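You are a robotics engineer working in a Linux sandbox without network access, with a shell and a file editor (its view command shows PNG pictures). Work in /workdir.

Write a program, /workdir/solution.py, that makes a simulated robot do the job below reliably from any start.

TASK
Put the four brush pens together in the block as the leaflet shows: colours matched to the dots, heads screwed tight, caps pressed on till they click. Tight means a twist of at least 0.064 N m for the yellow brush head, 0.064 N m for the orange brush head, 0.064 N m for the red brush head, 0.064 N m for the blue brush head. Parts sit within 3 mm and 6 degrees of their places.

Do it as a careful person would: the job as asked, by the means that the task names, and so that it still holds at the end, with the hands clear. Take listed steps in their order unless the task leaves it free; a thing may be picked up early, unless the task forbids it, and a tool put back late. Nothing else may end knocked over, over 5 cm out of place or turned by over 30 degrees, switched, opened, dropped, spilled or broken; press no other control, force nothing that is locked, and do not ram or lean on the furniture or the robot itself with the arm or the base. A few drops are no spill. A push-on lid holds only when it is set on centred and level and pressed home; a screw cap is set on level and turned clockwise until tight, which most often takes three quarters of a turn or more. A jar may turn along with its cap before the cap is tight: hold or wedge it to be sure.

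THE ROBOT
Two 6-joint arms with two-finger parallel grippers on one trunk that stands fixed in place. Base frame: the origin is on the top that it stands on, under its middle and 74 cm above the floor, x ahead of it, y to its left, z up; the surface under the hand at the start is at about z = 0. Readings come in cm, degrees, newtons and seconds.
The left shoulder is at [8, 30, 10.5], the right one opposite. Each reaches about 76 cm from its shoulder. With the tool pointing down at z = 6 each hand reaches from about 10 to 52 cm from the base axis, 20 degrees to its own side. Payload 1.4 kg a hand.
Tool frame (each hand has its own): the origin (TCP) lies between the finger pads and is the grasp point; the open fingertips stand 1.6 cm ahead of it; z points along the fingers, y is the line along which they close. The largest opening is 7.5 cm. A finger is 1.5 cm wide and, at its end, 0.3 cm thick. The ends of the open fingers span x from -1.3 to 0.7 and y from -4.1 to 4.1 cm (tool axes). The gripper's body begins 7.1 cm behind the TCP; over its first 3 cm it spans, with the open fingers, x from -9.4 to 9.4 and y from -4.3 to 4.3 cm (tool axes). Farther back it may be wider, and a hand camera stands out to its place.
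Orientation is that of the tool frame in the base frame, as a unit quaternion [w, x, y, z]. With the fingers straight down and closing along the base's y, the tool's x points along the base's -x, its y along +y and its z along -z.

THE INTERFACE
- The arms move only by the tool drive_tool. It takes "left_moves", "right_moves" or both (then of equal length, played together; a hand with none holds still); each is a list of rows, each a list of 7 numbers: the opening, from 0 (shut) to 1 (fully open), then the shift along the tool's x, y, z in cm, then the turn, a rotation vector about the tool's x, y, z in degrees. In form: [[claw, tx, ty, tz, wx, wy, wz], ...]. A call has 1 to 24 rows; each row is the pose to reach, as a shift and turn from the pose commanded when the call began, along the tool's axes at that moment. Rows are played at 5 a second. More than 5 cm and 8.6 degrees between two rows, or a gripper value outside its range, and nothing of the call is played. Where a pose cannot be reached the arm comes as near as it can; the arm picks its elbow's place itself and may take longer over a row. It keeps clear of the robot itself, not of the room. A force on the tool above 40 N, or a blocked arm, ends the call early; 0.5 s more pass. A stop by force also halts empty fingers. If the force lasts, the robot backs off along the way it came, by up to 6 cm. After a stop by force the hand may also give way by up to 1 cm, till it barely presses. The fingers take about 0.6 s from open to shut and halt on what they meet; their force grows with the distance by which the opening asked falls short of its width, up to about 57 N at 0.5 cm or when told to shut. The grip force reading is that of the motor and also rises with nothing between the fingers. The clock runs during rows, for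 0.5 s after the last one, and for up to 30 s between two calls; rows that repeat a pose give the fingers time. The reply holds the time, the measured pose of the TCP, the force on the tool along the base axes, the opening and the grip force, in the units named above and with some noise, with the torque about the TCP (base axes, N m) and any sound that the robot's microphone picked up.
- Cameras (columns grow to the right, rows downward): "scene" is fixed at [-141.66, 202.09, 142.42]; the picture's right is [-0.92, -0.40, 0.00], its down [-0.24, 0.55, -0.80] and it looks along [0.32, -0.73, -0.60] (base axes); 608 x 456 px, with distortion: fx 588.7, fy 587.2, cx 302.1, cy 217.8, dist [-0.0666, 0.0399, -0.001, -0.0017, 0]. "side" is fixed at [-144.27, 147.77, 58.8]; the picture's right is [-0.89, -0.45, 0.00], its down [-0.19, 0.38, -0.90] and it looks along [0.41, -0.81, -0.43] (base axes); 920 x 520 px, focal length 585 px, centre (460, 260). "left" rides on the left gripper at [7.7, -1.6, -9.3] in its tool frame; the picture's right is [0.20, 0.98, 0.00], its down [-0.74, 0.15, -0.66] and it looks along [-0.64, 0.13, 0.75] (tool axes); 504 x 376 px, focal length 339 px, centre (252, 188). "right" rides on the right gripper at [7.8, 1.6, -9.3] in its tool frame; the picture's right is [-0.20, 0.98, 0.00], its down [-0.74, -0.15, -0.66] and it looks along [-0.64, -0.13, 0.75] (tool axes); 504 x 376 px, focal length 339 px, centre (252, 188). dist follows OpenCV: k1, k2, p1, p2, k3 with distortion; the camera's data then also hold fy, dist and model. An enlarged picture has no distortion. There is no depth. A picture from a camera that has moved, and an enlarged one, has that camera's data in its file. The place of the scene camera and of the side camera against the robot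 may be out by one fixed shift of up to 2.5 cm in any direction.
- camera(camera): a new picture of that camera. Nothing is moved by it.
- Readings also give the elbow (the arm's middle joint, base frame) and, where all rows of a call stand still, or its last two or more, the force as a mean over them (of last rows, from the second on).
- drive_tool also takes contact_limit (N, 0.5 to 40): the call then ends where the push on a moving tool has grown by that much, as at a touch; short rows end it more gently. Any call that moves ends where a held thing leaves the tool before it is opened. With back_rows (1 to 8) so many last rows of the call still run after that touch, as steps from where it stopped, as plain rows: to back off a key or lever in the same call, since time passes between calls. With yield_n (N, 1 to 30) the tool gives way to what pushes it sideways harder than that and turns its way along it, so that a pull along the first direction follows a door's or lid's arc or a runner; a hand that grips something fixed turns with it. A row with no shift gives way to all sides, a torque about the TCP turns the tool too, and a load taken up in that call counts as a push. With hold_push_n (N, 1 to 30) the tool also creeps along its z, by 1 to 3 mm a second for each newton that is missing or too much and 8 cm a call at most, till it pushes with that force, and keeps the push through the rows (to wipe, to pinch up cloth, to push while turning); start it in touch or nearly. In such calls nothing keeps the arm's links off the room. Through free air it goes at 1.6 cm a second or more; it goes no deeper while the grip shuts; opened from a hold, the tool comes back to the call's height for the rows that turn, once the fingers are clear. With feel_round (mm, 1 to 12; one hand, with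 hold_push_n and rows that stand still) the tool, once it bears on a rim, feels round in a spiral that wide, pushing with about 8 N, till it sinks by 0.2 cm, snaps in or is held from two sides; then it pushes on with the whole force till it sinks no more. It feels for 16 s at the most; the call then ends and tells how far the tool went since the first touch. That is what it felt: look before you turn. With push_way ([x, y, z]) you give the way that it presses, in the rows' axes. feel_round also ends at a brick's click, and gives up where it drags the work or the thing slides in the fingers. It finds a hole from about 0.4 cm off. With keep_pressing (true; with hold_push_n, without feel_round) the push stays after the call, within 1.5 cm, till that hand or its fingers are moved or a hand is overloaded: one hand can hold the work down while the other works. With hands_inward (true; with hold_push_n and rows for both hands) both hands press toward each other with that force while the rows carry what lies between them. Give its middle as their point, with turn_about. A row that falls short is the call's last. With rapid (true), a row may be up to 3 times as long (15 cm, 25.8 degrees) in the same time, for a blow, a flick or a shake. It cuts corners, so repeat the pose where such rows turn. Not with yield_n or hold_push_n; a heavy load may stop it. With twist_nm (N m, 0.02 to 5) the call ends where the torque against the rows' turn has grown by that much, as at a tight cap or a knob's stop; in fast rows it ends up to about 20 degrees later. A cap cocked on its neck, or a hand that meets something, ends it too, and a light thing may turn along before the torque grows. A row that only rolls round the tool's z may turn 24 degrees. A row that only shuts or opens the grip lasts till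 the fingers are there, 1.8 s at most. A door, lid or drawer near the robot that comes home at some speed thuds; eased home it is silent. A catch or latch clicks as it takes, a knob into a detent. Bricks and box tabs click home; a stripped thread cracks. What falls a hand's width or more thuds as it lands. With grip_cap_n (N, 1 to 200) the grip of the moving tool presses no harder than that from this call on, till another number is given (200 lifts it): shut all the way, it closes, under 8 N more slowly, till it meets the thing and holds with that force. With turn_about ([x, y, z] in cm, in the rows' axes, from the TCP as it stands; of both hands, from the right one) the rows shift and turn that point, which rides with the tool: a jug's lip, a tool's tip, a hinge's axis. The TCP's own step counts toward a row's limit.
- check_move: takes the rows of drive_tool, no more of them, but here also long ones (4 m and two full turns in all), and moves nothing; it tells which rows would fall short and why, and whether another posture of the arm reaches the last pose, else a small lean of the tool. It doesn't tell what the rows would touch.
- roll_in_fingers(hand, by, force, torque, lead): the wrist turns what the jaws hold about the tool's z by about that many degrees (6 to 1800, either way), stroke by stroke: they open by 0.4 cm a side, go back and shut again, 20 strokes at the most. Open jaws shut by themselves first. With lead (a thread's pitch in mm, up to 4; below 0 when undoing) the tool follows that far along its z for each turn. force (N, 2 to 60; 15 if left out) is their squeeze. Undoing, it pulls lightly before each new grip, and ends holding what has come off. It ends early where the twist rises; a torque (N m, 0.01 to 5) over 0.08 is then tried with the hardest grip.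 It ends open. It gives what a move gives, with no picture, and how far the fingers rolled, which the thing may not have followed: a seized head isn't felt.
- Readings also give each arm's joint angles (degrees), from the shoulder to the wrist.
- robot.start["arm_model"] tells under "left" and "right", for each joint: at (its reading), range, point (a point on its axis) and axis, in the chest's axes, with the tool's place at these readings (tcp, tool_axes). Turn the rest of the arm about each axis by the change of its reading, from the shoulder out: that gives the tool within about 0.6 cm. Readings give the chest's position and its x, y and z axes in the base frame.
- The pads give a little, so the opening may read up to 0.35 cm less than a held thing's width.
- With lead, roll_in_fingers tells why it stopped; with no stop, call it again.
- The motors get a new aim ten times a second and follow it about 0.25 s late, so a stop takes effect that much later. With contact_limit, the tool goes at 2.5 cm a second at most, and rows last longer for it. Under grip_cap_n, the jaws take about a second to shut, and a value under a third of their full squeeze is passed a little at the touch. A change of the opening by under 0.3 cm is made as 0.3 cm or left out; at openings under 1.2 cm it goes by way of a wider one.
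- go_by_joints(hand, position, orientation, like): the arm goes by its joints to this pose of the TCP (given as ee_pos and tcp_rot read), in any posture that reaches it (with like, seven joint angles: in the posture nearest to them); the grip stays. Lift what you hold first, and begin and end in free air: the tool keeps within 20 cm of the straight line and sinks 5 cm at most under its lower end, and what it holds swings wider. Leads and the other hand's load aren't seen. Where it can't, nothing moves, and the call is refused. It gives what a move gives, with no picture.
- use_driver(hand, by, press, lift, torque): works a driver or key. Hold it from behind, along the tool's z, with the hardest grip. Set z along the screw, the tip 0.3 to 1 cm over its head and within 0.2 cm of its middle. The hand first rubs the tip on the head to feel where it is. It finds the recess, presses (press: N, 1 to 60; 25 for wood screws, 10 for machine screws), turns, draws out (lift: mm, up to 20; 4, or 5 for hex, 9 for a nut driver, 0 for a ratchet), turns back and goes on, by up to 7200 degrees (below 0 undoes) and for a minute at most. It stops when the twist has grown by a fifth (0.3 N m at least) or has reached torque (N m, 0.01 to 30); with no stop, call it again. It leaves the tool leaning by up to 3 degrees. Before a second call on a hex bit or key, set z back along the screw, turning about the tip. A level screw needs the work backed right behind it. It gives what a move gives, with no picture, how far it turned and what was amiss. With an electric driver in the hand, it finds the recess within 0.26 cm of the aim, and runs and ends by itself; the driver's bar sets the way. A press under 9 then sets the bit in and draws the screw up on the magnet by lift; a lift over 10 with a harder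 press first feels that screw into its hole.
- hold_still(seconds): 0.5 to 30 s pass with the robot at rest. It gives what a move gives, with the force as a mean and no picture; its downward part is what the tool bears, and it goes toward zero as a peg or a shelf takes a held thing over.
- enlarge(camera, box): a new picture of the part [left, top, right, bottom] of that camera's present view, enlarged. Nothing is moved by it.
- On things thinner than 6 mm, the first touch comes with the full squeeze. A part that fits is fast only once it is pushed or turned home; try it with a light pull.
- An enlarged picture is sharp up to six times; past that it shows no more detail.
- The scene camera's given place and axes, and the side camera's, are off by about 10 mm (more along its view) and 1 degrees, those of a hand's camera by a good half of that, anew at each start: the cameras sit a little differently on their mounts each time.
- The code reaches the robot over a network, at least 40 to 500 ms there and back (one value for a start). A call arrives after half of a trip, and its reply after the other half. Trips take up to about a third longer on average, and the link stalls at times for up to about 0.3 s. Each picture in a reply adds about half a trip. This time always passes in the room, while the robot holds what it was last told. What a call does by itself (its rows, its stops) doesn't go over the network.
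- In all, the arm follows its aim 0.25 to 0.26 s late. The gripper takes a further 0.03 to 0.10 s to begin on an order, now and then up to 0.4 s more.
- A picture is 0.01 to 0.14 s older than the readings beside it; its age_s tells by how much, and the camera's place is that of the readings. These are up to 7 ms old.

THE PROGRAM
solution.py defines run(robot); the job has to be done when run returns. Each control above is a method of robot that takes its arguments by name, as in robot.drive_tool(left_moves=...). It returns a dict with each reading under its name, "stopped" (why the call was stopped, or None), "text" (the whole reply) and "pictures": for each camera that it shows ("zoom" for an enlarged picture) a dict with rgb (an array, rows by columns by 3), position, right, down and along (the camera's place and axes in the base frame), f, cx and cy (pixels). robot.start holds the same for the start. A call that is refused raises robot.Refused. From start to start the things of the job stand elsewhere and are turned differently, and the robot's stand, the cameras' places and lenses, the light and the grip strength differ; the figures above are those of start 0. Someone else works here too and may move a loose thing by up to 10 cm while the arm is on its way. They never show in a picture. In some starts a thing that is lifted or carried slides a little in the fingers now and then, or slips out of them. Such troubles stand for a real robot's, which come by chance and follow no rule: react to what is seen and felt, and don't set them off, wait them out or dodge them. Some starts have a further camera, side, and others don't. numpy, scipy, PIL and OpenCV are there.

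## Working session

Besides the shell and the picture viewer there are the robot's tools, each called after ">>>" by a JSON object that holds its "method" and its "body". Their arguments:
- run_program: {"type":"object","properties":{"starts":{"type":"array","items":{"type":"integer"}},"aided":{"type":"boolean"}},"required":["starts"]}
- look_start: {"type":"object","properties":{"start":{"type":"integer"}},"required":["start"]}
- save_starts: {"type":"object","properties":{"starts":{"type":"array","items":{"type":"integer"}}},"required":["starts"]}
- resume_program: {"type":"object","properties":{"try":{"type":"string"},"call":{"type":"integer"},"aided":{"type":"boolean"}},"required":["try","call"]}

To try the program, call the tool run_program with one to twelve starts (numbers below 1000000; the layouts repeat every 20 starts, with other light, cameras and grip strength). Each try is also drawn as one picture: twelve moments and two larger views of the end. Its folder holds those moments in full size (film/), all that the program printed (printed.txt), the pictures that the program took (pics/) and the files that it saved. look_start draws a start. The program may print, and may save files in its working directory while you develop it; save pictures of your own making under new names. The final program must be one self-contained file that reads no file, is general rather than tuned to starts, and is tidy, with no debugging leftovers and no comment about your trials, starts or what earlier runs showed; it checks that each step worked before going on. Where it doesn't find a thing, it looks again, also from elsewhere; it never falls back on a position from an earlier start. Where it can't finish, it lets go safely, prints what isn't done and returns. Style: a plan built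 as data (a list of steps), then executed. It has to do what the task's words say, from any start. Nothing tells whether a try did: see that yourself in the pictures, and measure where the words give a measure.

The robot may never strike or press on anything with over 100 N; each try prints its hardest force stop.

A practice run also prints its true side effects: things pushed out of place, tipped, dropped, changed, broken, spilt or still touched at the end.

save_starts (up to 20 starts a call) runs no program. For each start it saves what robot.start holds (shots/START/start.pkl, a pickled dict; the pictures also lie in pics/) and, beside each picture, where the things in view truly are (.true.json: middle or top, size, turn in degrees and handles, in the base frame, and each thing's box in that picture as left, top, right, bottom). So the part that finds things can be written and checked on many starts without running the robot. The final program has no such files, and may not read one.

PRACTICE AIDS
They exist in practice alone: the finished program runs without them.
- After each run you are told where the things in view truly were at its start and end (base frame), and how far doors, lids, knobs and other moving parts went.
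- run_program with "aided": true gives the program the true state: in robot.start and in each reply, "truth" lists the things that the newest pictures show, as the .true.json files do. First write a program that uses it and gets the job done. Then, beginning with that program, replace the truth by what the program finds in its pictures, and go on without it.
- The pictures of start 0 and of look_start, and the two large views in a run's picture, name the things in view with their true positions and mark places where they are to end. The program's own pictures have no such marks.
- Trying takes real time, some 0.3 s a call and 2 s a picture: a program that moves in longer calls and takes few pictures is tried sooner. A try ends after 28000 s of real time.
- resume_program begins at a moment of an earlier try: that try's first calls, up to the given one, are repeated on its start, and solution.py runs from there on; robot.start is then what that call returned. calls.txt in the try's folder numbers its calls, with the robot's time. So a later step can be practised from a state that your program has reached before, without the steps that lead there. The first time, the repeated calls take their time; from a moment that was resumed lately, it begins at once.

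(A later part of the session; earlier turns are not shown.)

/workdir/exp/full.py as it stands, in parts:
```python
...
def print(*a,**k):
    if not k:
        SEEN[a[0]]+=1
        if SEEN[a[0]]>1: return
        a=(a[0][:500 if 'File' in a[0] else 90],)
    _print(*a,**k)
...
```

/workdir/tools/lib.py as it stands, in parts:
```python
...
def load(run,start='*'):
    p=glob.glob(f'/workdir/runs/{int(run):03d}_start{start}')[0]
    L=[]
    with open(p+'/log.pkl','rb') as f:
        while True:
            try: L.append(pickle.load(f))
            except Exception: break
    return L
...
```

View /tmp/end19.png

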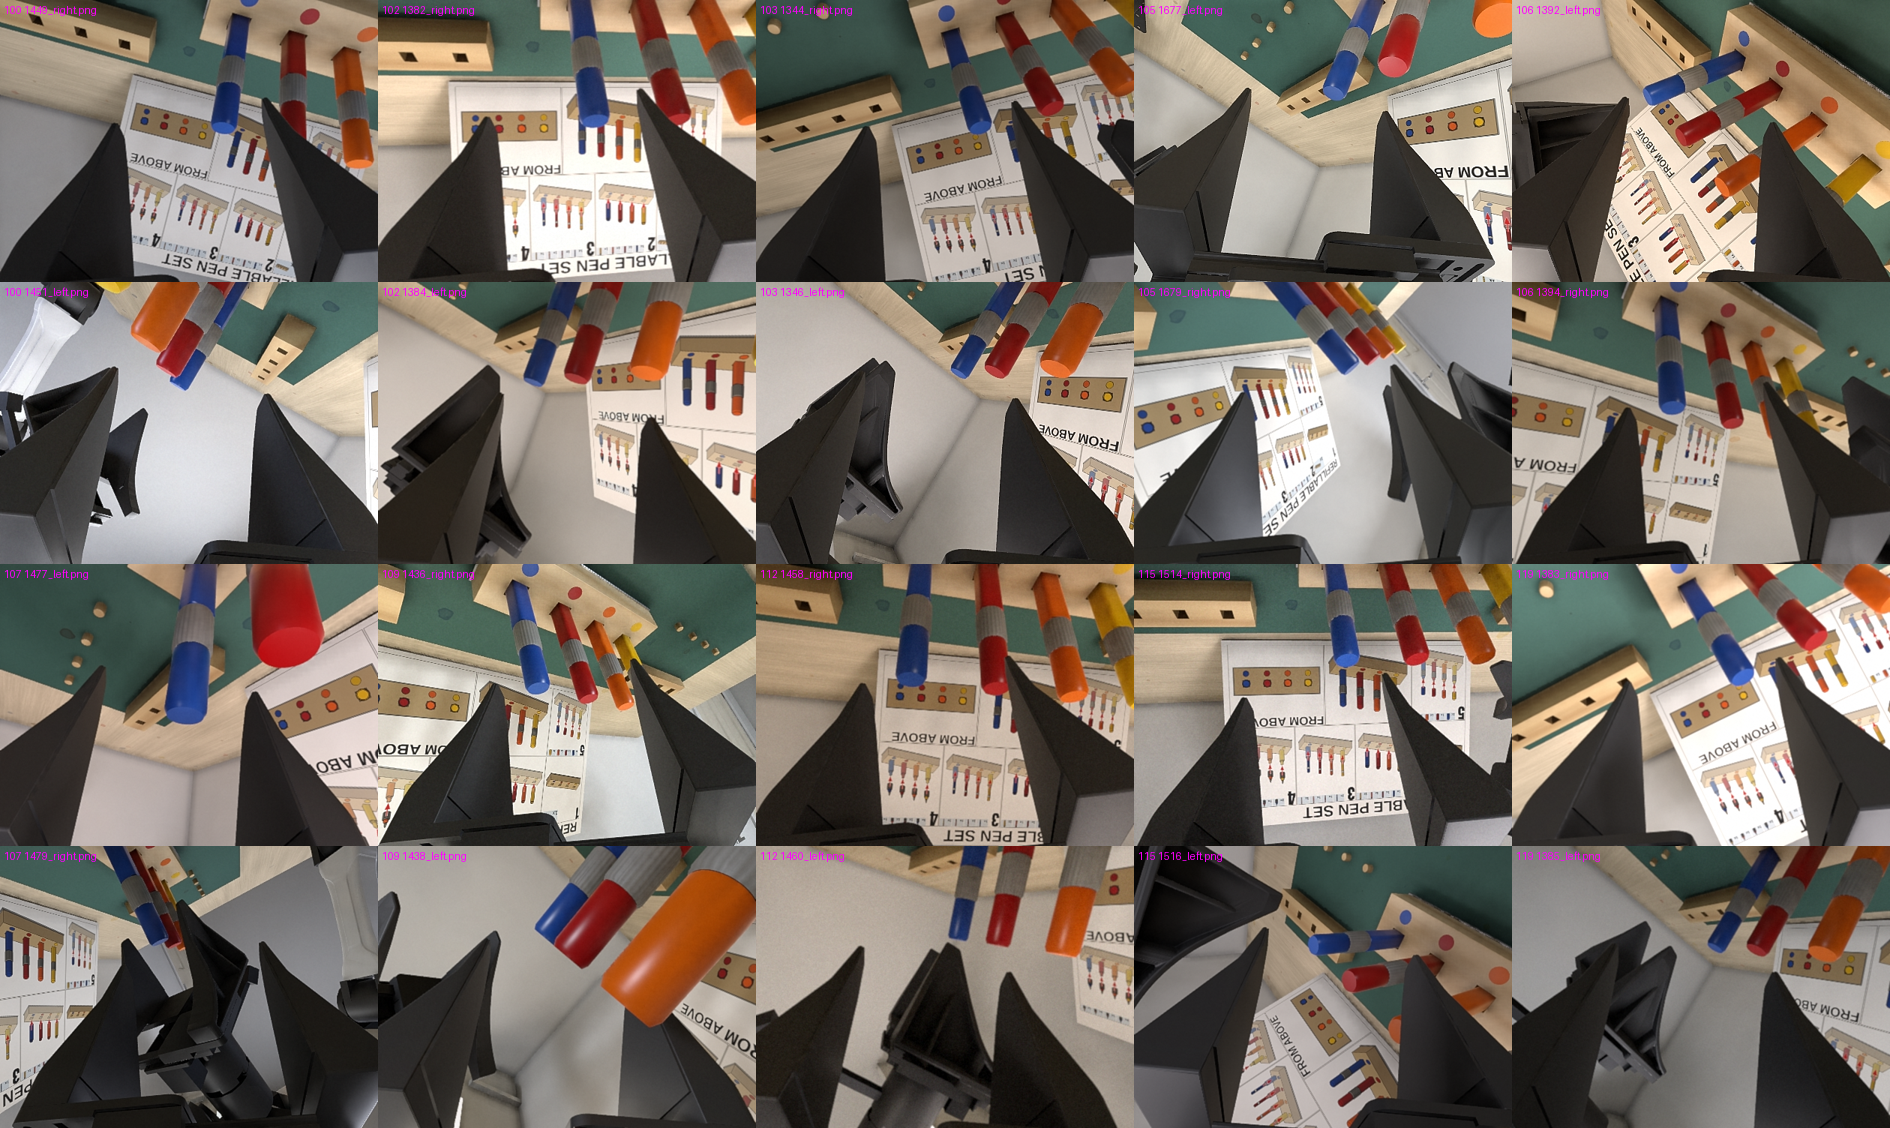

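```bash
cd /workdir && python3 - <<'E'
import glob,os
from PIL import Image, ImageDraw
W,H=378,282
fs=sorted([f for f in glob.glob('runs/019_start115/pics/*.png') if 'zoom' not in f],key=lambda f:int(os.path.basename(f).split('_')[0]))[-20:]
out=Image.new('RGB',(W*5,H*4))
for i,f in enumerate(fs):
    im=Image.open(f).convert('RGB').resize((W,H))
    ImageDraw.Draw(im).text((4,4),os.path.basename(f),fill=(255,0,255))
    out.paste(im,((i%5)*W,(i//5)*H))
out.save('/tmp/end115.png')
E
```

```text
(no output)
```

View /tmp/end115.png

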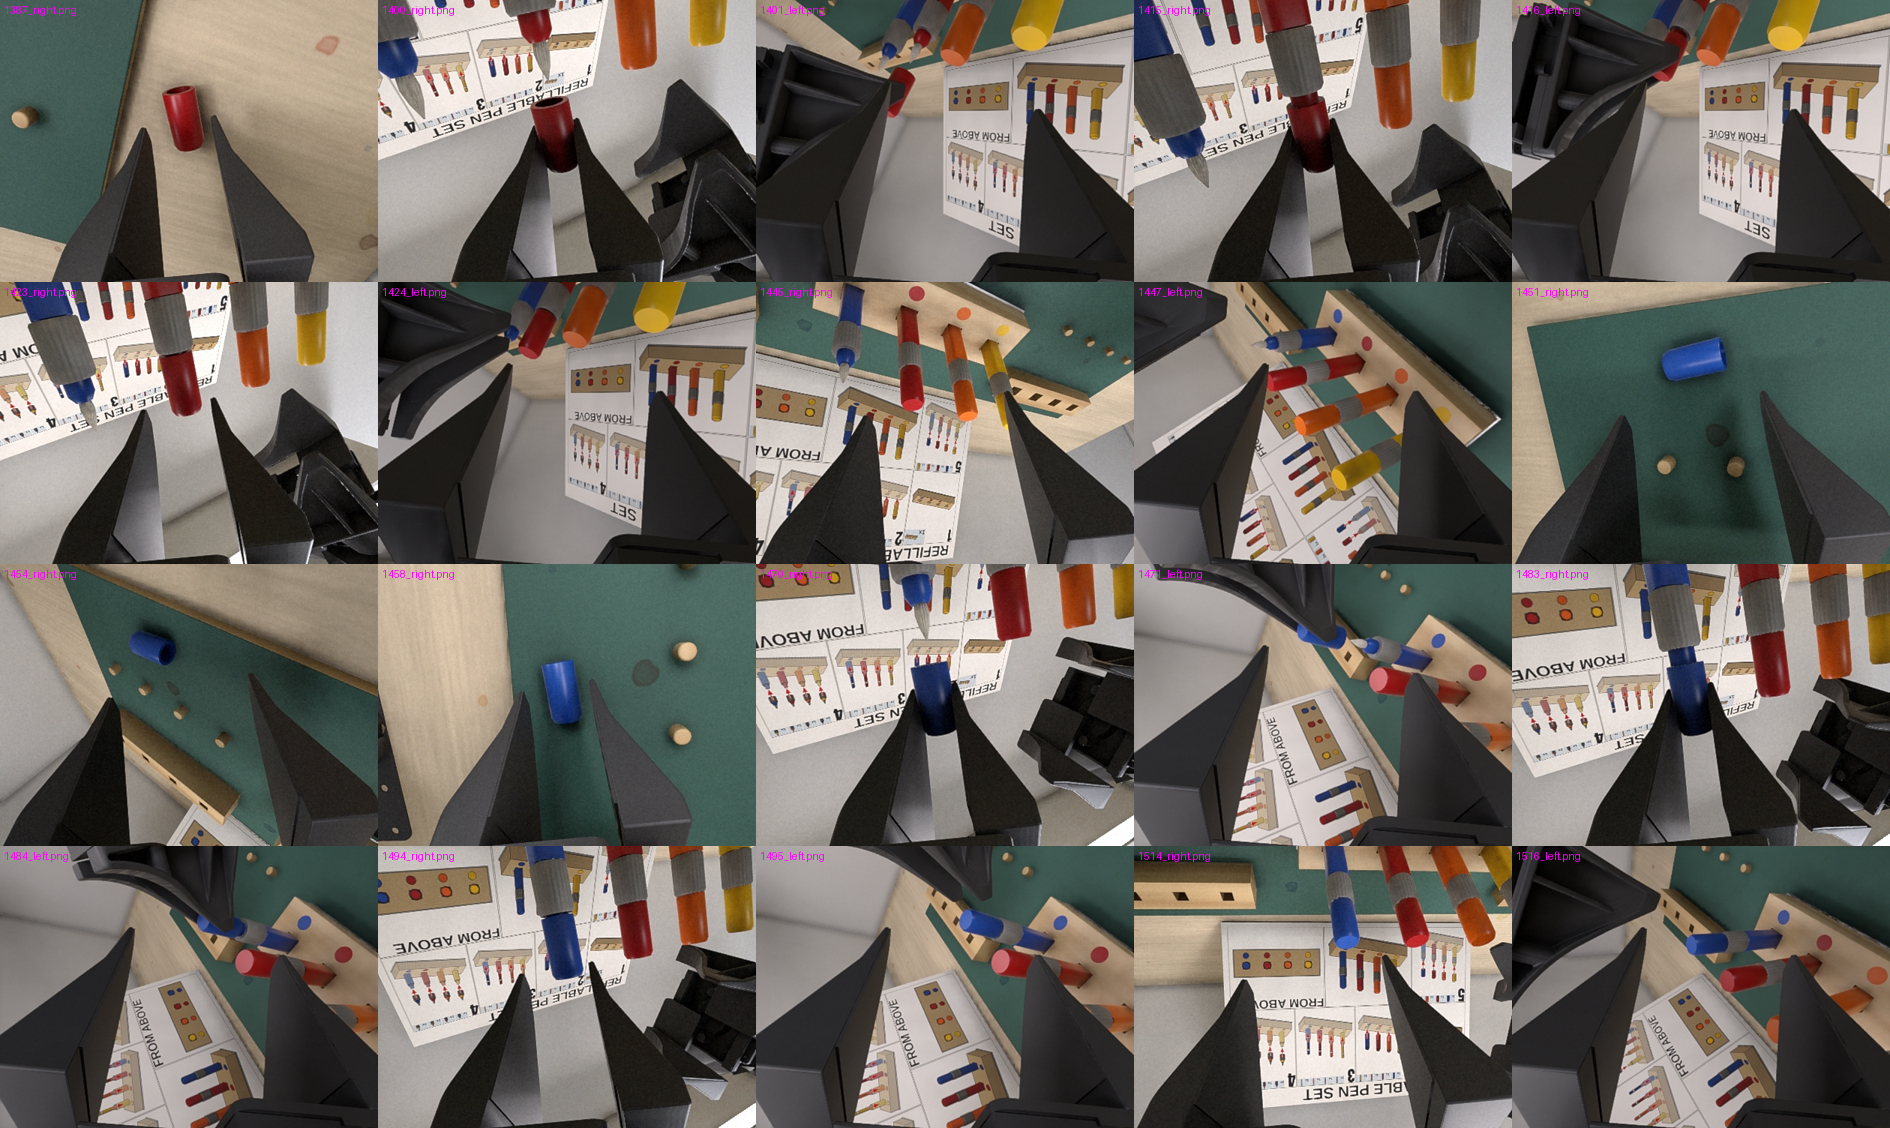

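```bash
cd /workdir && python3 - <<'E'
import glob,os,json
import numpy as np
fs=sorted([f for f in glob.glob('runs/019_start102/pics/*.json')],key=lambda f:int(os.path.basename(f).split('_')[0]))
print(len(fs))
print(open(fs[0]).read()[:600])
for f in fs:
    if 'right' in f and 'true' not in f:
        d=json.load(open(f)); print(os.path.basename(f), np.round(d['position'],1), np.round(d['along'],2))
E
```

```text
254
{"position": [32.18, 28.14, 22.39], "right": [-0.2108, 0.9775, -0.0099], "down": [0.732, 0.1646, 0.6612], "along": [0.6479, 0.1321, -0.7502], "f": 339.3, "cx": 252.0, "cy": 188.0, "age_s": 0.026}
000_right.json [ 32.2 -28.   22.4] [ 0.65 -0.13 -0.75]
037_right.json [ 22.6 -13.4  27.9] [ 0.49  0.24 -0.84]
040_right.json [ 21.3 -21.7  28.2] [ 0.52 -0.13 -0.84]
043_right.json [ 35.3 -24.2  30. ] [-0.21 -0.48 -0.85]
046_right.json [ 42.1 -32.2  28.3] [ 0.04 -0.09 -1.  ]
048_right.json [ 39.1 -49.1  19.7] [-0.08  0.8  -0.6 ]
051_right.json [ 34.5 -26.7  30.6] [-0.2   0.26 -0.95]
054_right.json [47.6 -5.8 23.8] [-0.56  0.07 -0.83]
056_right.json [18.4  2.8 23.4] [ 0.55 -0.18 -0.82]
059_right.json [15.5  9.4 15.2] [ 0.85 -0.41 -0.32]
063_right.json [  9.7 -29.   22.1] [ 0.54 -0.46 -0.7 ]
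065_right.json [ 17.2 -15.7  20.5] [ 0.06 -0.69 -0.72]
068_right.json [ 24.2 -18.4  26.8] [-0.3  -0.23 -0.93]
070_right.json [ 17.6 -13.8  26.2] [-0.02 -0.   -1.  ]
072_right.json [20.3 -1.6 28.7] [-0.05 -0.08 -1.  ]
080_right.json [ 26.7 -14.2  27.9] [ 0.22 -0.32 -0.92]
082_right.json [24.1 -6.3 34.6] [ 0.19  0.03 -0.98]
103_right.json [ 13.7 -10.6  13.3] [ 0.93 -0.04 -0.37]
112_right.json [ 13.7 -10.6  13.3] [ 0.93 -0.04 -0.37]
128_right.json [ 13.7 -10.6  13.3] [ 0.93 -0.04 -0.37]
145_right.json [ 24.6 -21.3  12.3] [ 0.67  0.71 -0.21]
154_right.json [ 24.6 -21.3  12.3] [ 0.67  0.71 -0.21]
165_right.json [ 24.6 -21.3  12.3] [ 0.67  0.71 -0.21]
181_right.json [ 45.  -17.   11.3] [-0.3   0.95 -0.08]
190_right.json [ 45.  -17.   11.3] [-0.3   0.95 -0.08]
203_right.json [ 45.  -17.   11.3] [-0.3   0.95 -0.08]
222_right.json [15.   3.1 15. ] [ 0.89  0.07 -0.45]
231_right.json [15.   3.1 15. ] [ 0.89  0.07 -0.45]
244_right.json [15.   3.1 15. ] [ 0.89  0.07 -0.45]
247_right.json [ 27.8 -26.5  14.4] [ 0.99  0.08 -0.09]
263_right.json [31.  -2.9 21.7] [ 0.39  0.92 -0.08]
272_right.json [30.8 -2.9 20.2] [ 0.39  0.92 -0.05]
295_right.json [30.2 -4.8 15.8] [ 0.39  0.92 -0.07]
323_right.json [ 30.6 -13.7  18.4] [ 0.45  0.84 -0.32]
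327_right.json [ 27.9 -33.7  17.6] [ 0.92 -0.17 -0.34]
341_right.json [31.4 -8.  25. ] [ 0.3   0.9  -0.33]
349_right.json [31.4 -8.1 23.4] [ 0.31  0.9  -0.31]
373_right.json [31.4 -8.  20.4] [ 0.31  0.9  -0.31]
399_right.json [ 22.9 -18.5  17.4] [ 0.47  0.88 -0.02]
403_right.json [ 29.1 -21.4  17.6] [ 0.94  0.08 -0.34]
417_right.json [ 30.1 -13.1  24.9] [ 0.39  0.86 -0.33]
426_right.json [ 29.9 -13.1  23.2] [ 0.39  0.87 -0.3 ]
447_right.json [ 30.  -13.1  20.1] [ 0.39  0.87 -0.31]
470_right.json [14.6 -8.2 23.4] [ 0.91  0.17 -0.37]
477_right.json [ 28.2 -28.3  17.4] [ 0.92 -0.17 -0.34]
488_right.json [ 23.  -10.6  25.3] [ 0.92  0.2  -0.35]
496_right.json [ 22.8 -10.6  23.5] [ 0.92  0.2  -0.34]
518_right.json [ 21.4 -11.   19.5] [ 0.92  0.2  -0.35]
540_right.json [19.3 -7.6 20.8] [ 0.87  0.08 -0.48]
563_right.json [ 28.2 -24.4  23.7] [ 0.51  0.65 -0.56]
581_right.json [ 28.2 -24.4  23.7] [ 0.51  0.65 -0.56]
585_right.json [ 28.2 -24.4  23.7] [ 0.51  0.65 -0.56]
592_right.json [ 36.2 -15.8  21.6] [-0.17  0.66 -0.73]
672_right.json [20.6 -4.4 24.9] [ 0.9  -0.16 -0.41]
678_right.json [13.5 -8.5 20.6] [ 0.67 -0.15 -0.73]
680_right.json [ 14.6 -21.2  12.5] [ 0.75  0.52 -0.42]
683_right.json [ 29.7 -17.9  12.3] [-0.37  0.76 -0.54]
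696_right.json [27.7 -1.4 25.2] [ 0.54 -0.08 -0.84]
711_right.json [27.2 -1.1 22.6] [ 0.54 -0.08 -0.84]
715_right.json [25.  -0.5 23.3] [ 0.53 -0.08 -0.84]
724_right.json [ 37.8 -11.1  21.1] [-0.26  0.69 -0.68]
804_right.json [19.4  1.1 23.8] [ 0.84 -0.32 -0.44]
829_right.json [ 25.7 -21.7  27.7] [ 0.46  0.81 -0.36]
846_right.json [ 25.7 -21.6  27.7] [ 0.46  0.81 -0.36]
861_right.json [ 25.7 -21.6  27.7] [ 0.46  0.81 -0.36]
865_right.json [ 25.7 -21.6  27.7] [ 0.46  0.81 -0.36]
953_right.json [ 29.7 -19.2  23.9] [ 0.31  0.93 -0.18]
976_right.json [24.  -7.5 23.7] [ 0.67  0.7  -0.26]
990_right.json [24.  -7.5 23.7] [ 0.67  0.7  -0.26]
994_right.json [24.  -7.5 23.7] [ 0.67  0.7  -0.26]
1087_right.json [25.7 -9.9 28.4] [ 0.63  0.64 -0.45]
1091_right.json [ 24.1 -26.3  21.5] [ 0.34 -0.15 -0.93]
1094_right.json [ 17.2 -38.2  18.2] [ 0.63  0.13 -0.77]
1097_right.json [ 14.7 -24.4   8.2] [ 0.92 -0.38 -0.1 ]
1110_right.json [27.6 -1.2 20.9] [ 0.64  0.76 -0.08]
1127_right.json [27.5 -1.2 17.6] [ 0.64  0.77 -0.06]
1136_right.json [26.2 -3.2 19.6] [ 0.64  0.76 -0.09]
1159_right.json [ 31.4 -14.7  16.7] [0.2  0.97 0.14]
1163_right.json [ 21.7 -34.3  13.6] [ 0.21  0.67 -0.71]
1166_right.json [ 31.5 -17.   18.4] [-0.42 -0.33 -0.85]
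1173_right.json [ 12.  -28.2  17. ] [ 0.5   0.03 -0.86]
1181_right.json [ 26.4 -35.3  19.8] [-0.07  0.66 -0.75]
1183_right.json [ 32.4 -22.   16.9] [-0.55 -0.14 -0.82]
1186_right.json [ 27.2 -22.2  16.5] [-0.24 -0.37 -0.9 ]
1199_right.json [24.1 -0.9 14.5] [0.86 0.29 0.42]
1212_right.json [24.1 -0.8 10.8] [0.86 0.29 0.42]
1220_right.json [21.5 -2.1 11.3] [0.86 0.3  0.41]
1245_right.json [ 18.7 -12.   26.8] [ 0.8   0.52 -0.3 ]
1249_right.json [ 22.8 -29.   19. ] [ 0.57 -0.12 -0.81]
1252_right.json [ 21.7 -44.2  13.1] [ 0.72  0.54 -0.45]
1255_right.json [ 28.1 -38.   14.6] [ 0.3   0.57 -0.77]
1268_right.json [24.9 -5.7 12.2] [0.74 0.24 0.63]
1283_right.json [24.9 -5.7  8.7] [0.75 0.24 0.62]
1294_right.json [22.2 -7.   8.4] [0.76 0.24 0.61]
1314_right.json [21.3 -5.  23.6] [ 0.89  0.22 -0.4 ]
1321_right.json [ 22.2 -28.8  19.9] [ 0.33 -0.38 -0.87]
1324_right.json [ 12.4 -41.2  12.5] [ 0.88  0.27 -0.4 ]
1327_right.json [ 17.6 -39.8  14.6] [ 0.59  0.29 -0.76]
1338_right.json [ 24.8 -11.2  11.6] [0.73 0.24 0.64]
1353_right.json [ 24.7 -11.3   8. ] [0.73 0.24 0.65]
1361_right.json [ 22.5 -12.3   7.6] [0.72 0.23 0.65]
1382_right.json [ 19.9 -11.3  24.9] [ 0.89  0.08 -0.45]
```

```bash
cd /workdir && ls src tools; sed -n 1,60p src/d_things.py; grep -n "was stopped" src/*.py; grep -rl "near the robot" runs/*/printed.txt | head -30; grep -rh "near the robot" runs/*/printed.txt | cut -c1-260 | head -30
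```

```text
src:
a_kin.py
b_space.py
c_vision.py
d_things.py
e_arm.py
f_find.py
g_cell.py
h_grasp.py
i_measure.py
j_handle.py
k_finish.py
l_plan.py

tools:
audit.py
blockmoves.py
blocktest.py
calls.py
cartstat.py
ed.py
errfit.py
feelstat.py
fingerfit.py
firstfeel.py
gaugecmp.py
gaugetest.py
geo.py
geofit.py
headstat.py
held.py
lib.py
looks.py
looktest.py
mont.py
moved.py
partfit.py
pics.py
plantest.py
replay.py
summ.py
tr.py


# -------------------------------------------------------------------- things
# A part's frame has its origin at the foot and z toward the top. The bench's frame lies on the
# table under the block's middle, with x away from the robot and y along the row of holes.

KINDS = ("barrel", "cartridge", "head", "cap")
LENGTH = {"barrel": 8.6, "cartridge": 9.2, "head": 5.8, "cap": 3.7}
RADIUS = {"barrel": 0.89, "cartridge": 0.58, "head": 1.08, "cap": 0.99}
SEAT = {"barrel": 0.0, "cartridge": 0.6, "head": 8.0, "cap": 10.8}  # over the barrel's foot
MOUTH = {"barrel": 2.8, "cartridge": 8.0, "head": 1.8, "cap": 3.05}  # over the seat, where a part meets its pen
RIM = {"barrel": 2.8, "cartridge": 8.0, "head": 0.6, "cap": 1.17}  # over the seat, where it may be caught
ENTERED = {"barrel": 1.75, "cartridge": 7.5, "head": 1.0, "cap": 1.0}  # over the seat, where it is surely in
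MAT_HALF, MAT_TOP = (14.95, 40.97), 0.9
BLOCK_HALF, BLOCK_TOP, HOLE_HALF, HOLE_FLOOR = (3.6, 11.59), 4.9, 0.96, 2.1
HOLES = [(0.6, y) for y in (8.4, 2.8, -2.8, -8.4)]
DOTS = [(-2.1, y) for _, y in HOLES]
RACKS = {"barrel": ((2.5, 10.73), (8.0, 27.8), 3.5), "cartridge": ((2.0, 10.73), (8.0, -27.8), 4.3)}
SLOTS = {kind: [(x, y + 5.2 * (i - 1.5), 1.3) for i in range(4)] for kind, (_, (x, y), _) in RACKS.items()}
PEGS, PEG_RADIUS, PEG_TOP = [(-4.0, y) for slots in SLOTS.values() for _, y, _ in slots], 0.52, 1.95
WALLS = [((51, 0, 0), (15, 150, 150)), ((0, -76, 0), (150, 15, 150))]
ROBOT = [Solid(pose((-3, 0, 35)), (7, 35))] + [Solid(pose(arm_root(hand) - 3.5 * EZ), (6.5, 7)) for hand in HANDS]
UNEXPLORED = [Solid(pose((48, 0, 0)), (30, 70, 12)), Solid(pose((54, 0, 0)), (10, 45, 29)),
              Solid(pose((0, -61, 0)), (150, 15, 150))]
TABLE = Solid(pose((0, 0, -50)), (200, 200, 50))


def ring(radius, z, centre=(0, 0)):
    angles = np.arange(20) * np.pi / 10
    return np.stack([centre[0] + radius * np.cos(angles), centre[1] + radius * np.sin(angles), z + 0 * angles], 1)


def lathe(*profile, centre=(0, 0)):
    return np.vstack([ring(radius, z, centre) for radius, z in profile])


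def slab(half, heights, centre=(0, 0)):
    xs, ys = (np.linspace(-h, h, int(h / 1.5) + 2) for h in half)
    return np.array([(centre[0] + x, centre[1] + y, z) for z in heights for x in xs for y in ys
                     if abs(x) == half[0] or abs(y) == half[1]])


def box(frame, half, top, centre=(0, 0)):
    return Solid(frame @ pose((*centre, top / 2 - 1)), (*half, top / 2 + 1))


def part_pieces(kind, colour):
    if kind == "barrel":
        square = [(a * x, b * y, z) for z in (0, 8.0) for a in (1, -1) for b in (1, -1)
                  for x, y in ((0.855, 0.66), (0.8, 0.8), (0.66, 0.855))]
        return [Piece(square, colour), Piece(lathe((0.76, 8.0), (0.76, 8.57)), colour),
                Piece(ring(0.62, 8.57), "hole", EZ, 0.3)]
    if kind == "cartridge":
        return [Piece(lathe((0.37, 0), (0.57, 0.18), (0.57, 1.62)), colour),
                Piece(lathe((0.58, 1.62), (0.58, 2.43)), "white"),
                Piece(lathe((0.57, 2.43), (0.57, 6.77)), colour),
                Piece(lathe((0.58, 6.77), (0.58, 7.58)), "white"),
                Piece(lathe((0.57, 7.58), (0.57, 9.02), (0.37, 9.2)), colour)]
    if kind == "head":
        return [Piece(lathe((1.1, 0), (1.1, 2.52), (0.92, 2.79)), "grey"),
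src/e_arm.py:257:            raise Trouble(f"the {self.hand} arm was stopped while it felt its way")
src/e_arm.py:277:                raise Trouble(f"the {self.hand} arm was stopped while it pushed")
src/g_cell.py:58:            raise Trouble(f"the {arm.hand} arm was stopped on its way: {stopped}")
src/j_handle.py:36:            raise Trouble(f"the {arm.hand} arm was stopped on its way down")
src/k_finish.py:82:            raise Trouble(f"the {arm.hand} arm was stopped while it turned")
runs/019_start102/printed.txt
Setback: the right arm was stopped on its way: stopped in row 18 (right hand): the arm was blocked (arm near the robot's body); the commanded pose is now the measured one
```

```bash
cd /workdir && cat src/a_kin.py src/b_space.py
```

```text
"""Puts four brush pens together in their block: barrels, then cartridges, heads and caps.

The arms' readings are rough, so all is measured with the hand cameras against the bench itself (mat,
racks and block). One hand works while the other watches from the side. The plan is at the end of the file.
"""

import collections
import itertools

import cv2
import numpy as np
from scipy import ndimage, optimize
from scipy.spatial import ConvexHull
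from scipy.spatial.transform import Rotation

# ---------------------------------------------------------------- geometry
# Lengths are in cm and angles in radians; a pose is a 4 x 4 matrix.

DEG = np.pi / 180
EX, EY, EZ = np.eye(3)


def unit(v):
    v = np.asarray(v, float)
    return v / np.maximum(np.linalg.norm(v, axis=-1, keepdims=True), 1e-12)


def rot(vector):
    return Rotation.from_rotvec(vector).as_matrix()


def rotvec(matrix):
    return Rotation.from_matrix(matrix).as_rotvec()


def pose(position=(0, 0, 0), axes=np.eye(3)):
    position, axes = np.asarray(position, float), np.asarray(axes, float)
    out = np.zeros(np.broadcast_shapes(position.shape[:-1], axes.shape[:-2]) + (4, 4))
    out[..., :3, :3], out[..., :3, 3], out[..., 3, 3] = axes, position, 1
    return out


def inv(frame):
    back = np.swapaxes(frame[..., :3, :3], -1, -2)
    return pose(-(back @ frame[..., :3, 3:])[..., 0], back)


def apply(frame, points):
    return np.asarray(points, float) @ frame[:3, :3].T + frame[:3, 3]


def shifted(frame, shift):
    out = frame.copy()
    out[..., :3, 3] += shift
    return out


def nudge(six):
    """The small pose with shift six[:3] and rotation vector six[3:]."""
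    return pose(six[:3], rot(six[3:]))


def as_six(frame):
    return np.concatenate([frame[:3, 3], rotvec(frame[:3, :3])])


def about(axis, angle):
    """Rotations about a coordinate axis (0, 1 or 2), for any array of angles."""
    angle = np.asarray(angle, float)
    out = np.zeros(angle.shape + (3, 3))
    i, j = (axis + 1) % 3, (axis + 2) % 3
    out[..., axis, axis] = 1
    out[..., i, i] = out[..., j, j] = np.cos(angle)
    out[..., j, i] = np.sin(angle)
    out[..., i, j] = -out[..., j, i]
    return out


# -------------------------------------------------------------- kinematics
# Joints: swing, shoulder, elbow, wrist pitch, wrist side swing, roll.

HANDS = ("left", "right")
SIDE = {"left": 1, "right": -1}
OTHER = {"left": "right", "right": "left"}
DOWN = np.diag([-1.0, 1.0, -1.0])
SHOULDER_OUT, UPPER_ARM, WRIST = 2.0, 26.4, 7.4
FOREARM, FOREARM_BEND = np.hypot(24.5, 6.0), np.arctan2(6.0, 24.5)
WRIST_TO_TCP = np.array([4.4, 0.0, 16.63])
LOW = np.array([-148, -88, 2, -88, -88, -118]) * DEG
HIGH = np.array([148, 118, 175, 88, 88, 118]) * DEG


def arm_root(hand):
    return np.array([6.0, 30.0 * SIDE[hand], 10.5])


def reading_from_joints(hand, q):
    s = SIDE[hand]
    return [float(a / DEG) for a in (-s * q[0], q[1], 0, q[2], q[3], s * q[4] + np.pi / 2, s * q[5])]


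def links(hand, q):
    """Shoulder, elbow, both wrist centres and the tool's pose, for any array of joints."""
    q = np.asarray(q, float)
    out = np.stack([np.cos(q[..., 0]), np.sin(q[..., 0]), 0 * q[..., 0]], -1)

    def along(angle):
        return out * np.sin(angle)[..., None] + EZ * np.cos(angle)[..., None]

    pitch = q[..., 1] + q[..., 2] + q[..., 3]
    shoulder = arm_root(hand) + SHOULDER_OUT * out
    elbow = shoulder + UPPER_ARM * along(q[..., 1])
    wrist = elbow + FOREARM * along(q[..., 1] + q[..., 2] - FOREARM_BEND)
    knuckle = wrist + WRIST * along(pitch)
    axes = about(2, q[..., 0]) @ about(1, pitch - np.pi) @ about(0, q[..., 4]) @ about(2, q[..., 5]) @ DOWN
    return shoulder, elbow, wrist, knuckle, pose(knuckle + axes @ WRIST_TO_TCP, axes)


def forward(hand, q):
    return links(hand, q)[-1]


def levers(hand, q, point):
    """How far a point of the tool moves for each radian of each joint: (6, 3)."""
    places = (forward(hand, q + 1e-5 * np.eye(7, 6)) @ np.append(point, 1))[:, :3]
    return (places[:6] - places[6]) / 1e-5


def solve(hand, tool):
    """Joints for any array of tool poses, and the room (radians) that they leave to their limits."""
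    axes = tool[..., :3, :3]
    knuckle = tool[..., :3, 3] - axes @ WRIST_TO_TCP - arm_root(hand)
    swing = np.arctan2(knuckle[..., 1], knuckle[..., 0])
    m = about(2, -swing) @ axes @ DOWN
    side = -np.arcsin(np.clip(m[..., 1, 2], -1, 1))
    pitch = np.arctan2(m[..., 0, 2], m[..., 2, 2]) + np.pi
    roll = np.arctan2(m[..., 1, 0], m[..., 1, 1])
    out = np.hypot(knuckle[..., 0], knuckle[..., 1]) - SHOULDER_OUT - WRIST * np.sin(pitch)
    up = knuckle[..., 2] - WRIST * np.cos(pitch)
    cosine = (out ** 2 + up ** 2 - UPPER_ARM ** 2 - FOREARM ** 2) / (2 * UPPER_ARM * FOREARM)
    bend = np.arccos(np.clip(cosine, -1, 1))
    shoulder = np.arctan2(out, up) - np.arctan2(FOREARM * np.sin(bend), UPPER_ARM + FOREARM * np.cos(bend))
    elbow = bend + FOREARM_BEND
    q = np.stack([swing, shoulder, elbow, pitch - shoulder - elbow, side, roll], -1)
    room = np.minimum(q - LOW, HIGH - q).min(-1)
    return q, np.minimum(room, (bend - 15 * DEG) / 2 - np.maximum(cosine - 1, 0))


def reading_pose(reply, hand):
    w, x, y, z = reply[hand + "_tcp_rot"]
    return pose(reply[hand + "_ee_pos"], Rotation.from_quat([x, y, z, w]).as_matrix())


def quaternion(axes):
    x, y, z, w = Rotation.from_matrix(axes).as_quat()
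    return [float(w), float(x), float(y), float(z)]


# --------------------------------------------------------------- free space
# An arm is a set of balls; the bench is a list of boxes and cylinders.

MAX_OPEN = 7.5
FINGER_BALLS = np.array([  # tool x, tool z, radius
    (x, z, radius) for z, radius, front, back, count in (
        (1.35, 0.18, 0.42, -0.5, 2), (0.7, 0.21, 0.45, -1.0, 3), (0.0, 0.26, 0.4, -1.55, 3),
        (-0.9, 0.33, 0.33, -2.3, 4), (-2.0, 0.5, 0.2, -3.2, 4), (-3.3, 0.75, -0.1, -4.2, 4),
        (-4.8, 1.0, -0.35, -5.3, 4), (-6.2, 1.15, -0.5, -8.3, 4)) for x in np.linspace(front, back, count)])
BODY_BALLS = np.array(  # tool x, y, z, radius
    [(x, y, -8.1, 1.15) for x in (-8.4, -6.4, -4.4, -2.4, -0.5) for y in (-3.2, 0.0, 3.2) if y or x in (-8.4, -0.5)]
    + [(-4.4, 0.0, z, 3.2) for z in (-11.0, -14.0, -17.5)] + [(-8.2, 0.0, -10.3, 1.5)])
CAMERA_BALLS = np.array([(8.7, -1.8, -10.7, 1.8), (6.0, -1.3, -11.4, 0.8), (4.0, -1.0, -11.7, 0.8),
                         (2.0, -0.7, -12.0, 0.8), (0.0, -0.3, -12.2, 0.8)])
LINK_RADII = (4.0, 3.6, 4.0, 3.6, 3.6, 3.8, 4.2, 5.5, 4.8)
N_FINGER = 2 * len(FINGER_BALLS)
N_HAND, N_LINK = N_FINGER + len(BODY_BALLS) + len(CAMERA_BALLS), len(LINK_RADII)


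def hand_balls(hand, width, load=None):
    """Balls of the hand in the tool's frame: fingers first, then body, camera and load."""
    x, z, r = FINGER_BALLS.T
    fingers = [np.stack([x, s * (width / 2 + r), z, r], 1) for s in (1, -1)]
    camera = CAMERA_BALLS * [1, SIDE[hand], 1, 1]
    return np.vstack(fingers + [BODY_BALLS, camera] + ([] if load is None else [load]))


def arm_balls(hand, q, local):
    """Centres (n, k, 3) and radii (k) of the hand's balls and the links' for joints (n, 6)."""
    shoulder, elbow, wrist, knuckle, tool = links(hand, q)
    on_hand = local[:, :3] @ np.swapaxes(tool[:, :3, :3], 1, 2) + tool[:, None, :3, 3]
    motor = (about(2, q[:, 0]) @ about(1, q[:, 1:4].sum(1) - np.pi))[:, :, 0]
    crook = elbow + 6.0 * (about(2, q[:, 0]) @ about(1, q[:, 1:3].sum(1) - np.pi / 2))[:, :, 2]
    centres = [knuckle + 5.6 * motor, (wrist + knuckle) / 2, wrist]
    centres += [wrist + t * (crook - wrist) for t in (0.2, 0.4, 0.6, 0.8)]
    centres += [elbow + t * (shoulder - elbow) for t in (0.0, 0.25)]
    return np.concatenate([on_hand, np.stack(centres, 1)], 1), np.concatenate([local[:, 3], LINK_RADII])


class Solid:
    """A box (three half sizes) or a cylinder along z (radius, half length) about its frame."""

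    def __init__(self, frame, half):
        self.centre, self.axes, self.half = frame[:3, 3], frame[:3, :3], np.asarray(half, float)
        self.extent = np.abs(self.axes) @ self.half[[0, -2, -1]]

    def distance(self, points):
        local = np.abs((points - self.centre) @ self.axes)
        if len(self.half) == 2:
            local = np.stack([np.hypot(local[..., 0], local[..., 1]), local[..., 2]], -1)
        over = local - self.half
        return np.linalg.norm(np.maximum(over, 0), axis=-1) + np.minimum(over.max(-1), 0)

    def blocks(self, eye, points, grow=0.0):
        """Whether its bounding box lies between the eye and each point."""
        start, way = (eye - self.centre) @ self.axes, (points - eye) @ self.axes
        way = np.where(np.abs(way) < 1e-9, 1e-9, way)
        half = self.half[[0, -2, -1]] + grow
        a, b = (-half - start) / way, (half - start) / way
        near, far = np.minimum(a, b).max(-1), np.maximum(a, b).min(-1)
        return (near < far) & (far > 0) & (near < 1)


def gaps(centres, radii, solids, far=5.0):
    """The free distance of each ball from the solids, up to far."""
    points = centres.reshape(-1, 3)
    size = np.broadcast_to(radii, centres.shape[:-1]).ravel()
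    gap = np.full(len(points), far)
    for solid in solids:
        near = np.flatnonzero(np.abs(points[:, 1] - solid.centre[1]) < solid.extent[1] + size + gap)
        reach = (size + gap)[near, None]
        near = near[(np.abs(points[near] - solid.centre) < solid.extent + reach).all(1)]
        gap[near] = np.minimum(gap[near], solid.distance(points[near]) - size[near])
    return gap.reshape(centres.shape[:-1])


def ball_gaps(centres, radii, others, other_radii):
    """The least distance between each set of balls and one other set."""
    squares = (centres ** 2).sum(-1)[..., None] + (others ** 2).sum(-1) - 2 * centres @ others.T
    return (np.sqrt(np.maximum(squares, 0)) - radii[:, None] - other_radii).min((-1, -2))


def balls_block(eye, points, centres, radii):
    """Whether any ball lies on the line of sight from an eye to each point."""
    way = points - eye
    to_ball = centres - np.asarray(eye)[..., None, :]
    t = np.clip((to_ball * way[:, None]).sum(-1) / (way ** 2).sum(-1)[:, None], 0, 1)
    return (np.linalg.norm(to_ball - t[..., None] * way[:, None], axis=-1) < radii).any(1)


def joint_line(a, b, step=2.0 * DEG):
    count = int(np.ceil(np.abs(b - a).max() / step)) + 1
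    return a + np.linspace(0, 1, max(count, 2))[:, None] * (b - a)


def find_path(start, goal, free, rng):
    """Corner points of a free path in joint space (two growing trees), or None."""
    def clear(a, b):
        line = joint_line(a, b)
        return free(line[::5]).all() and free(line).all()

    def samples(count):
        centres = start + rng.uniform(-0.5, 1.5, (count, 1)).clip(0, 1) * (goal - start)
        scatter = rng.normal((0, -15, 0, -10, 0, 0), (22, 18, 22, 30, 28, 28), (count, 6)) * DEG
        q = np.clip(centres + scatter * rng.uniform(0.15, 1.5, (count, 1)), LOW + 6 * DEG, HIGH - 6 * DEG)
        q = q[(q[:, 2] > 32 * DEG) & free(q)]
        return q[np.argsort(np.linalg.norm(q - start, axis=1) + np.linalg.norm(q - goal, axis=1))]

    if clear(start, goal):
        return [start, goal]
    trees = ([[start]], [[goal]])
    for sample in itertools.chain.from_iterable(samples(120) for _ in range(4)):
        grown = []
        for tree in trees:
            nearest = sorted(tree[1:], key=lambda path: np.abs(path[-1] - sample).max())[:2]
            grown.append(next((path + [sample] for path in tree[:1] + nearest if clear(path[-1], sample)), None))
            if grown[-1]:
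                tree.append(grown[-1])
        if all(grown):
            return grown[0] + grown[1][-2::-1]
    return None
```

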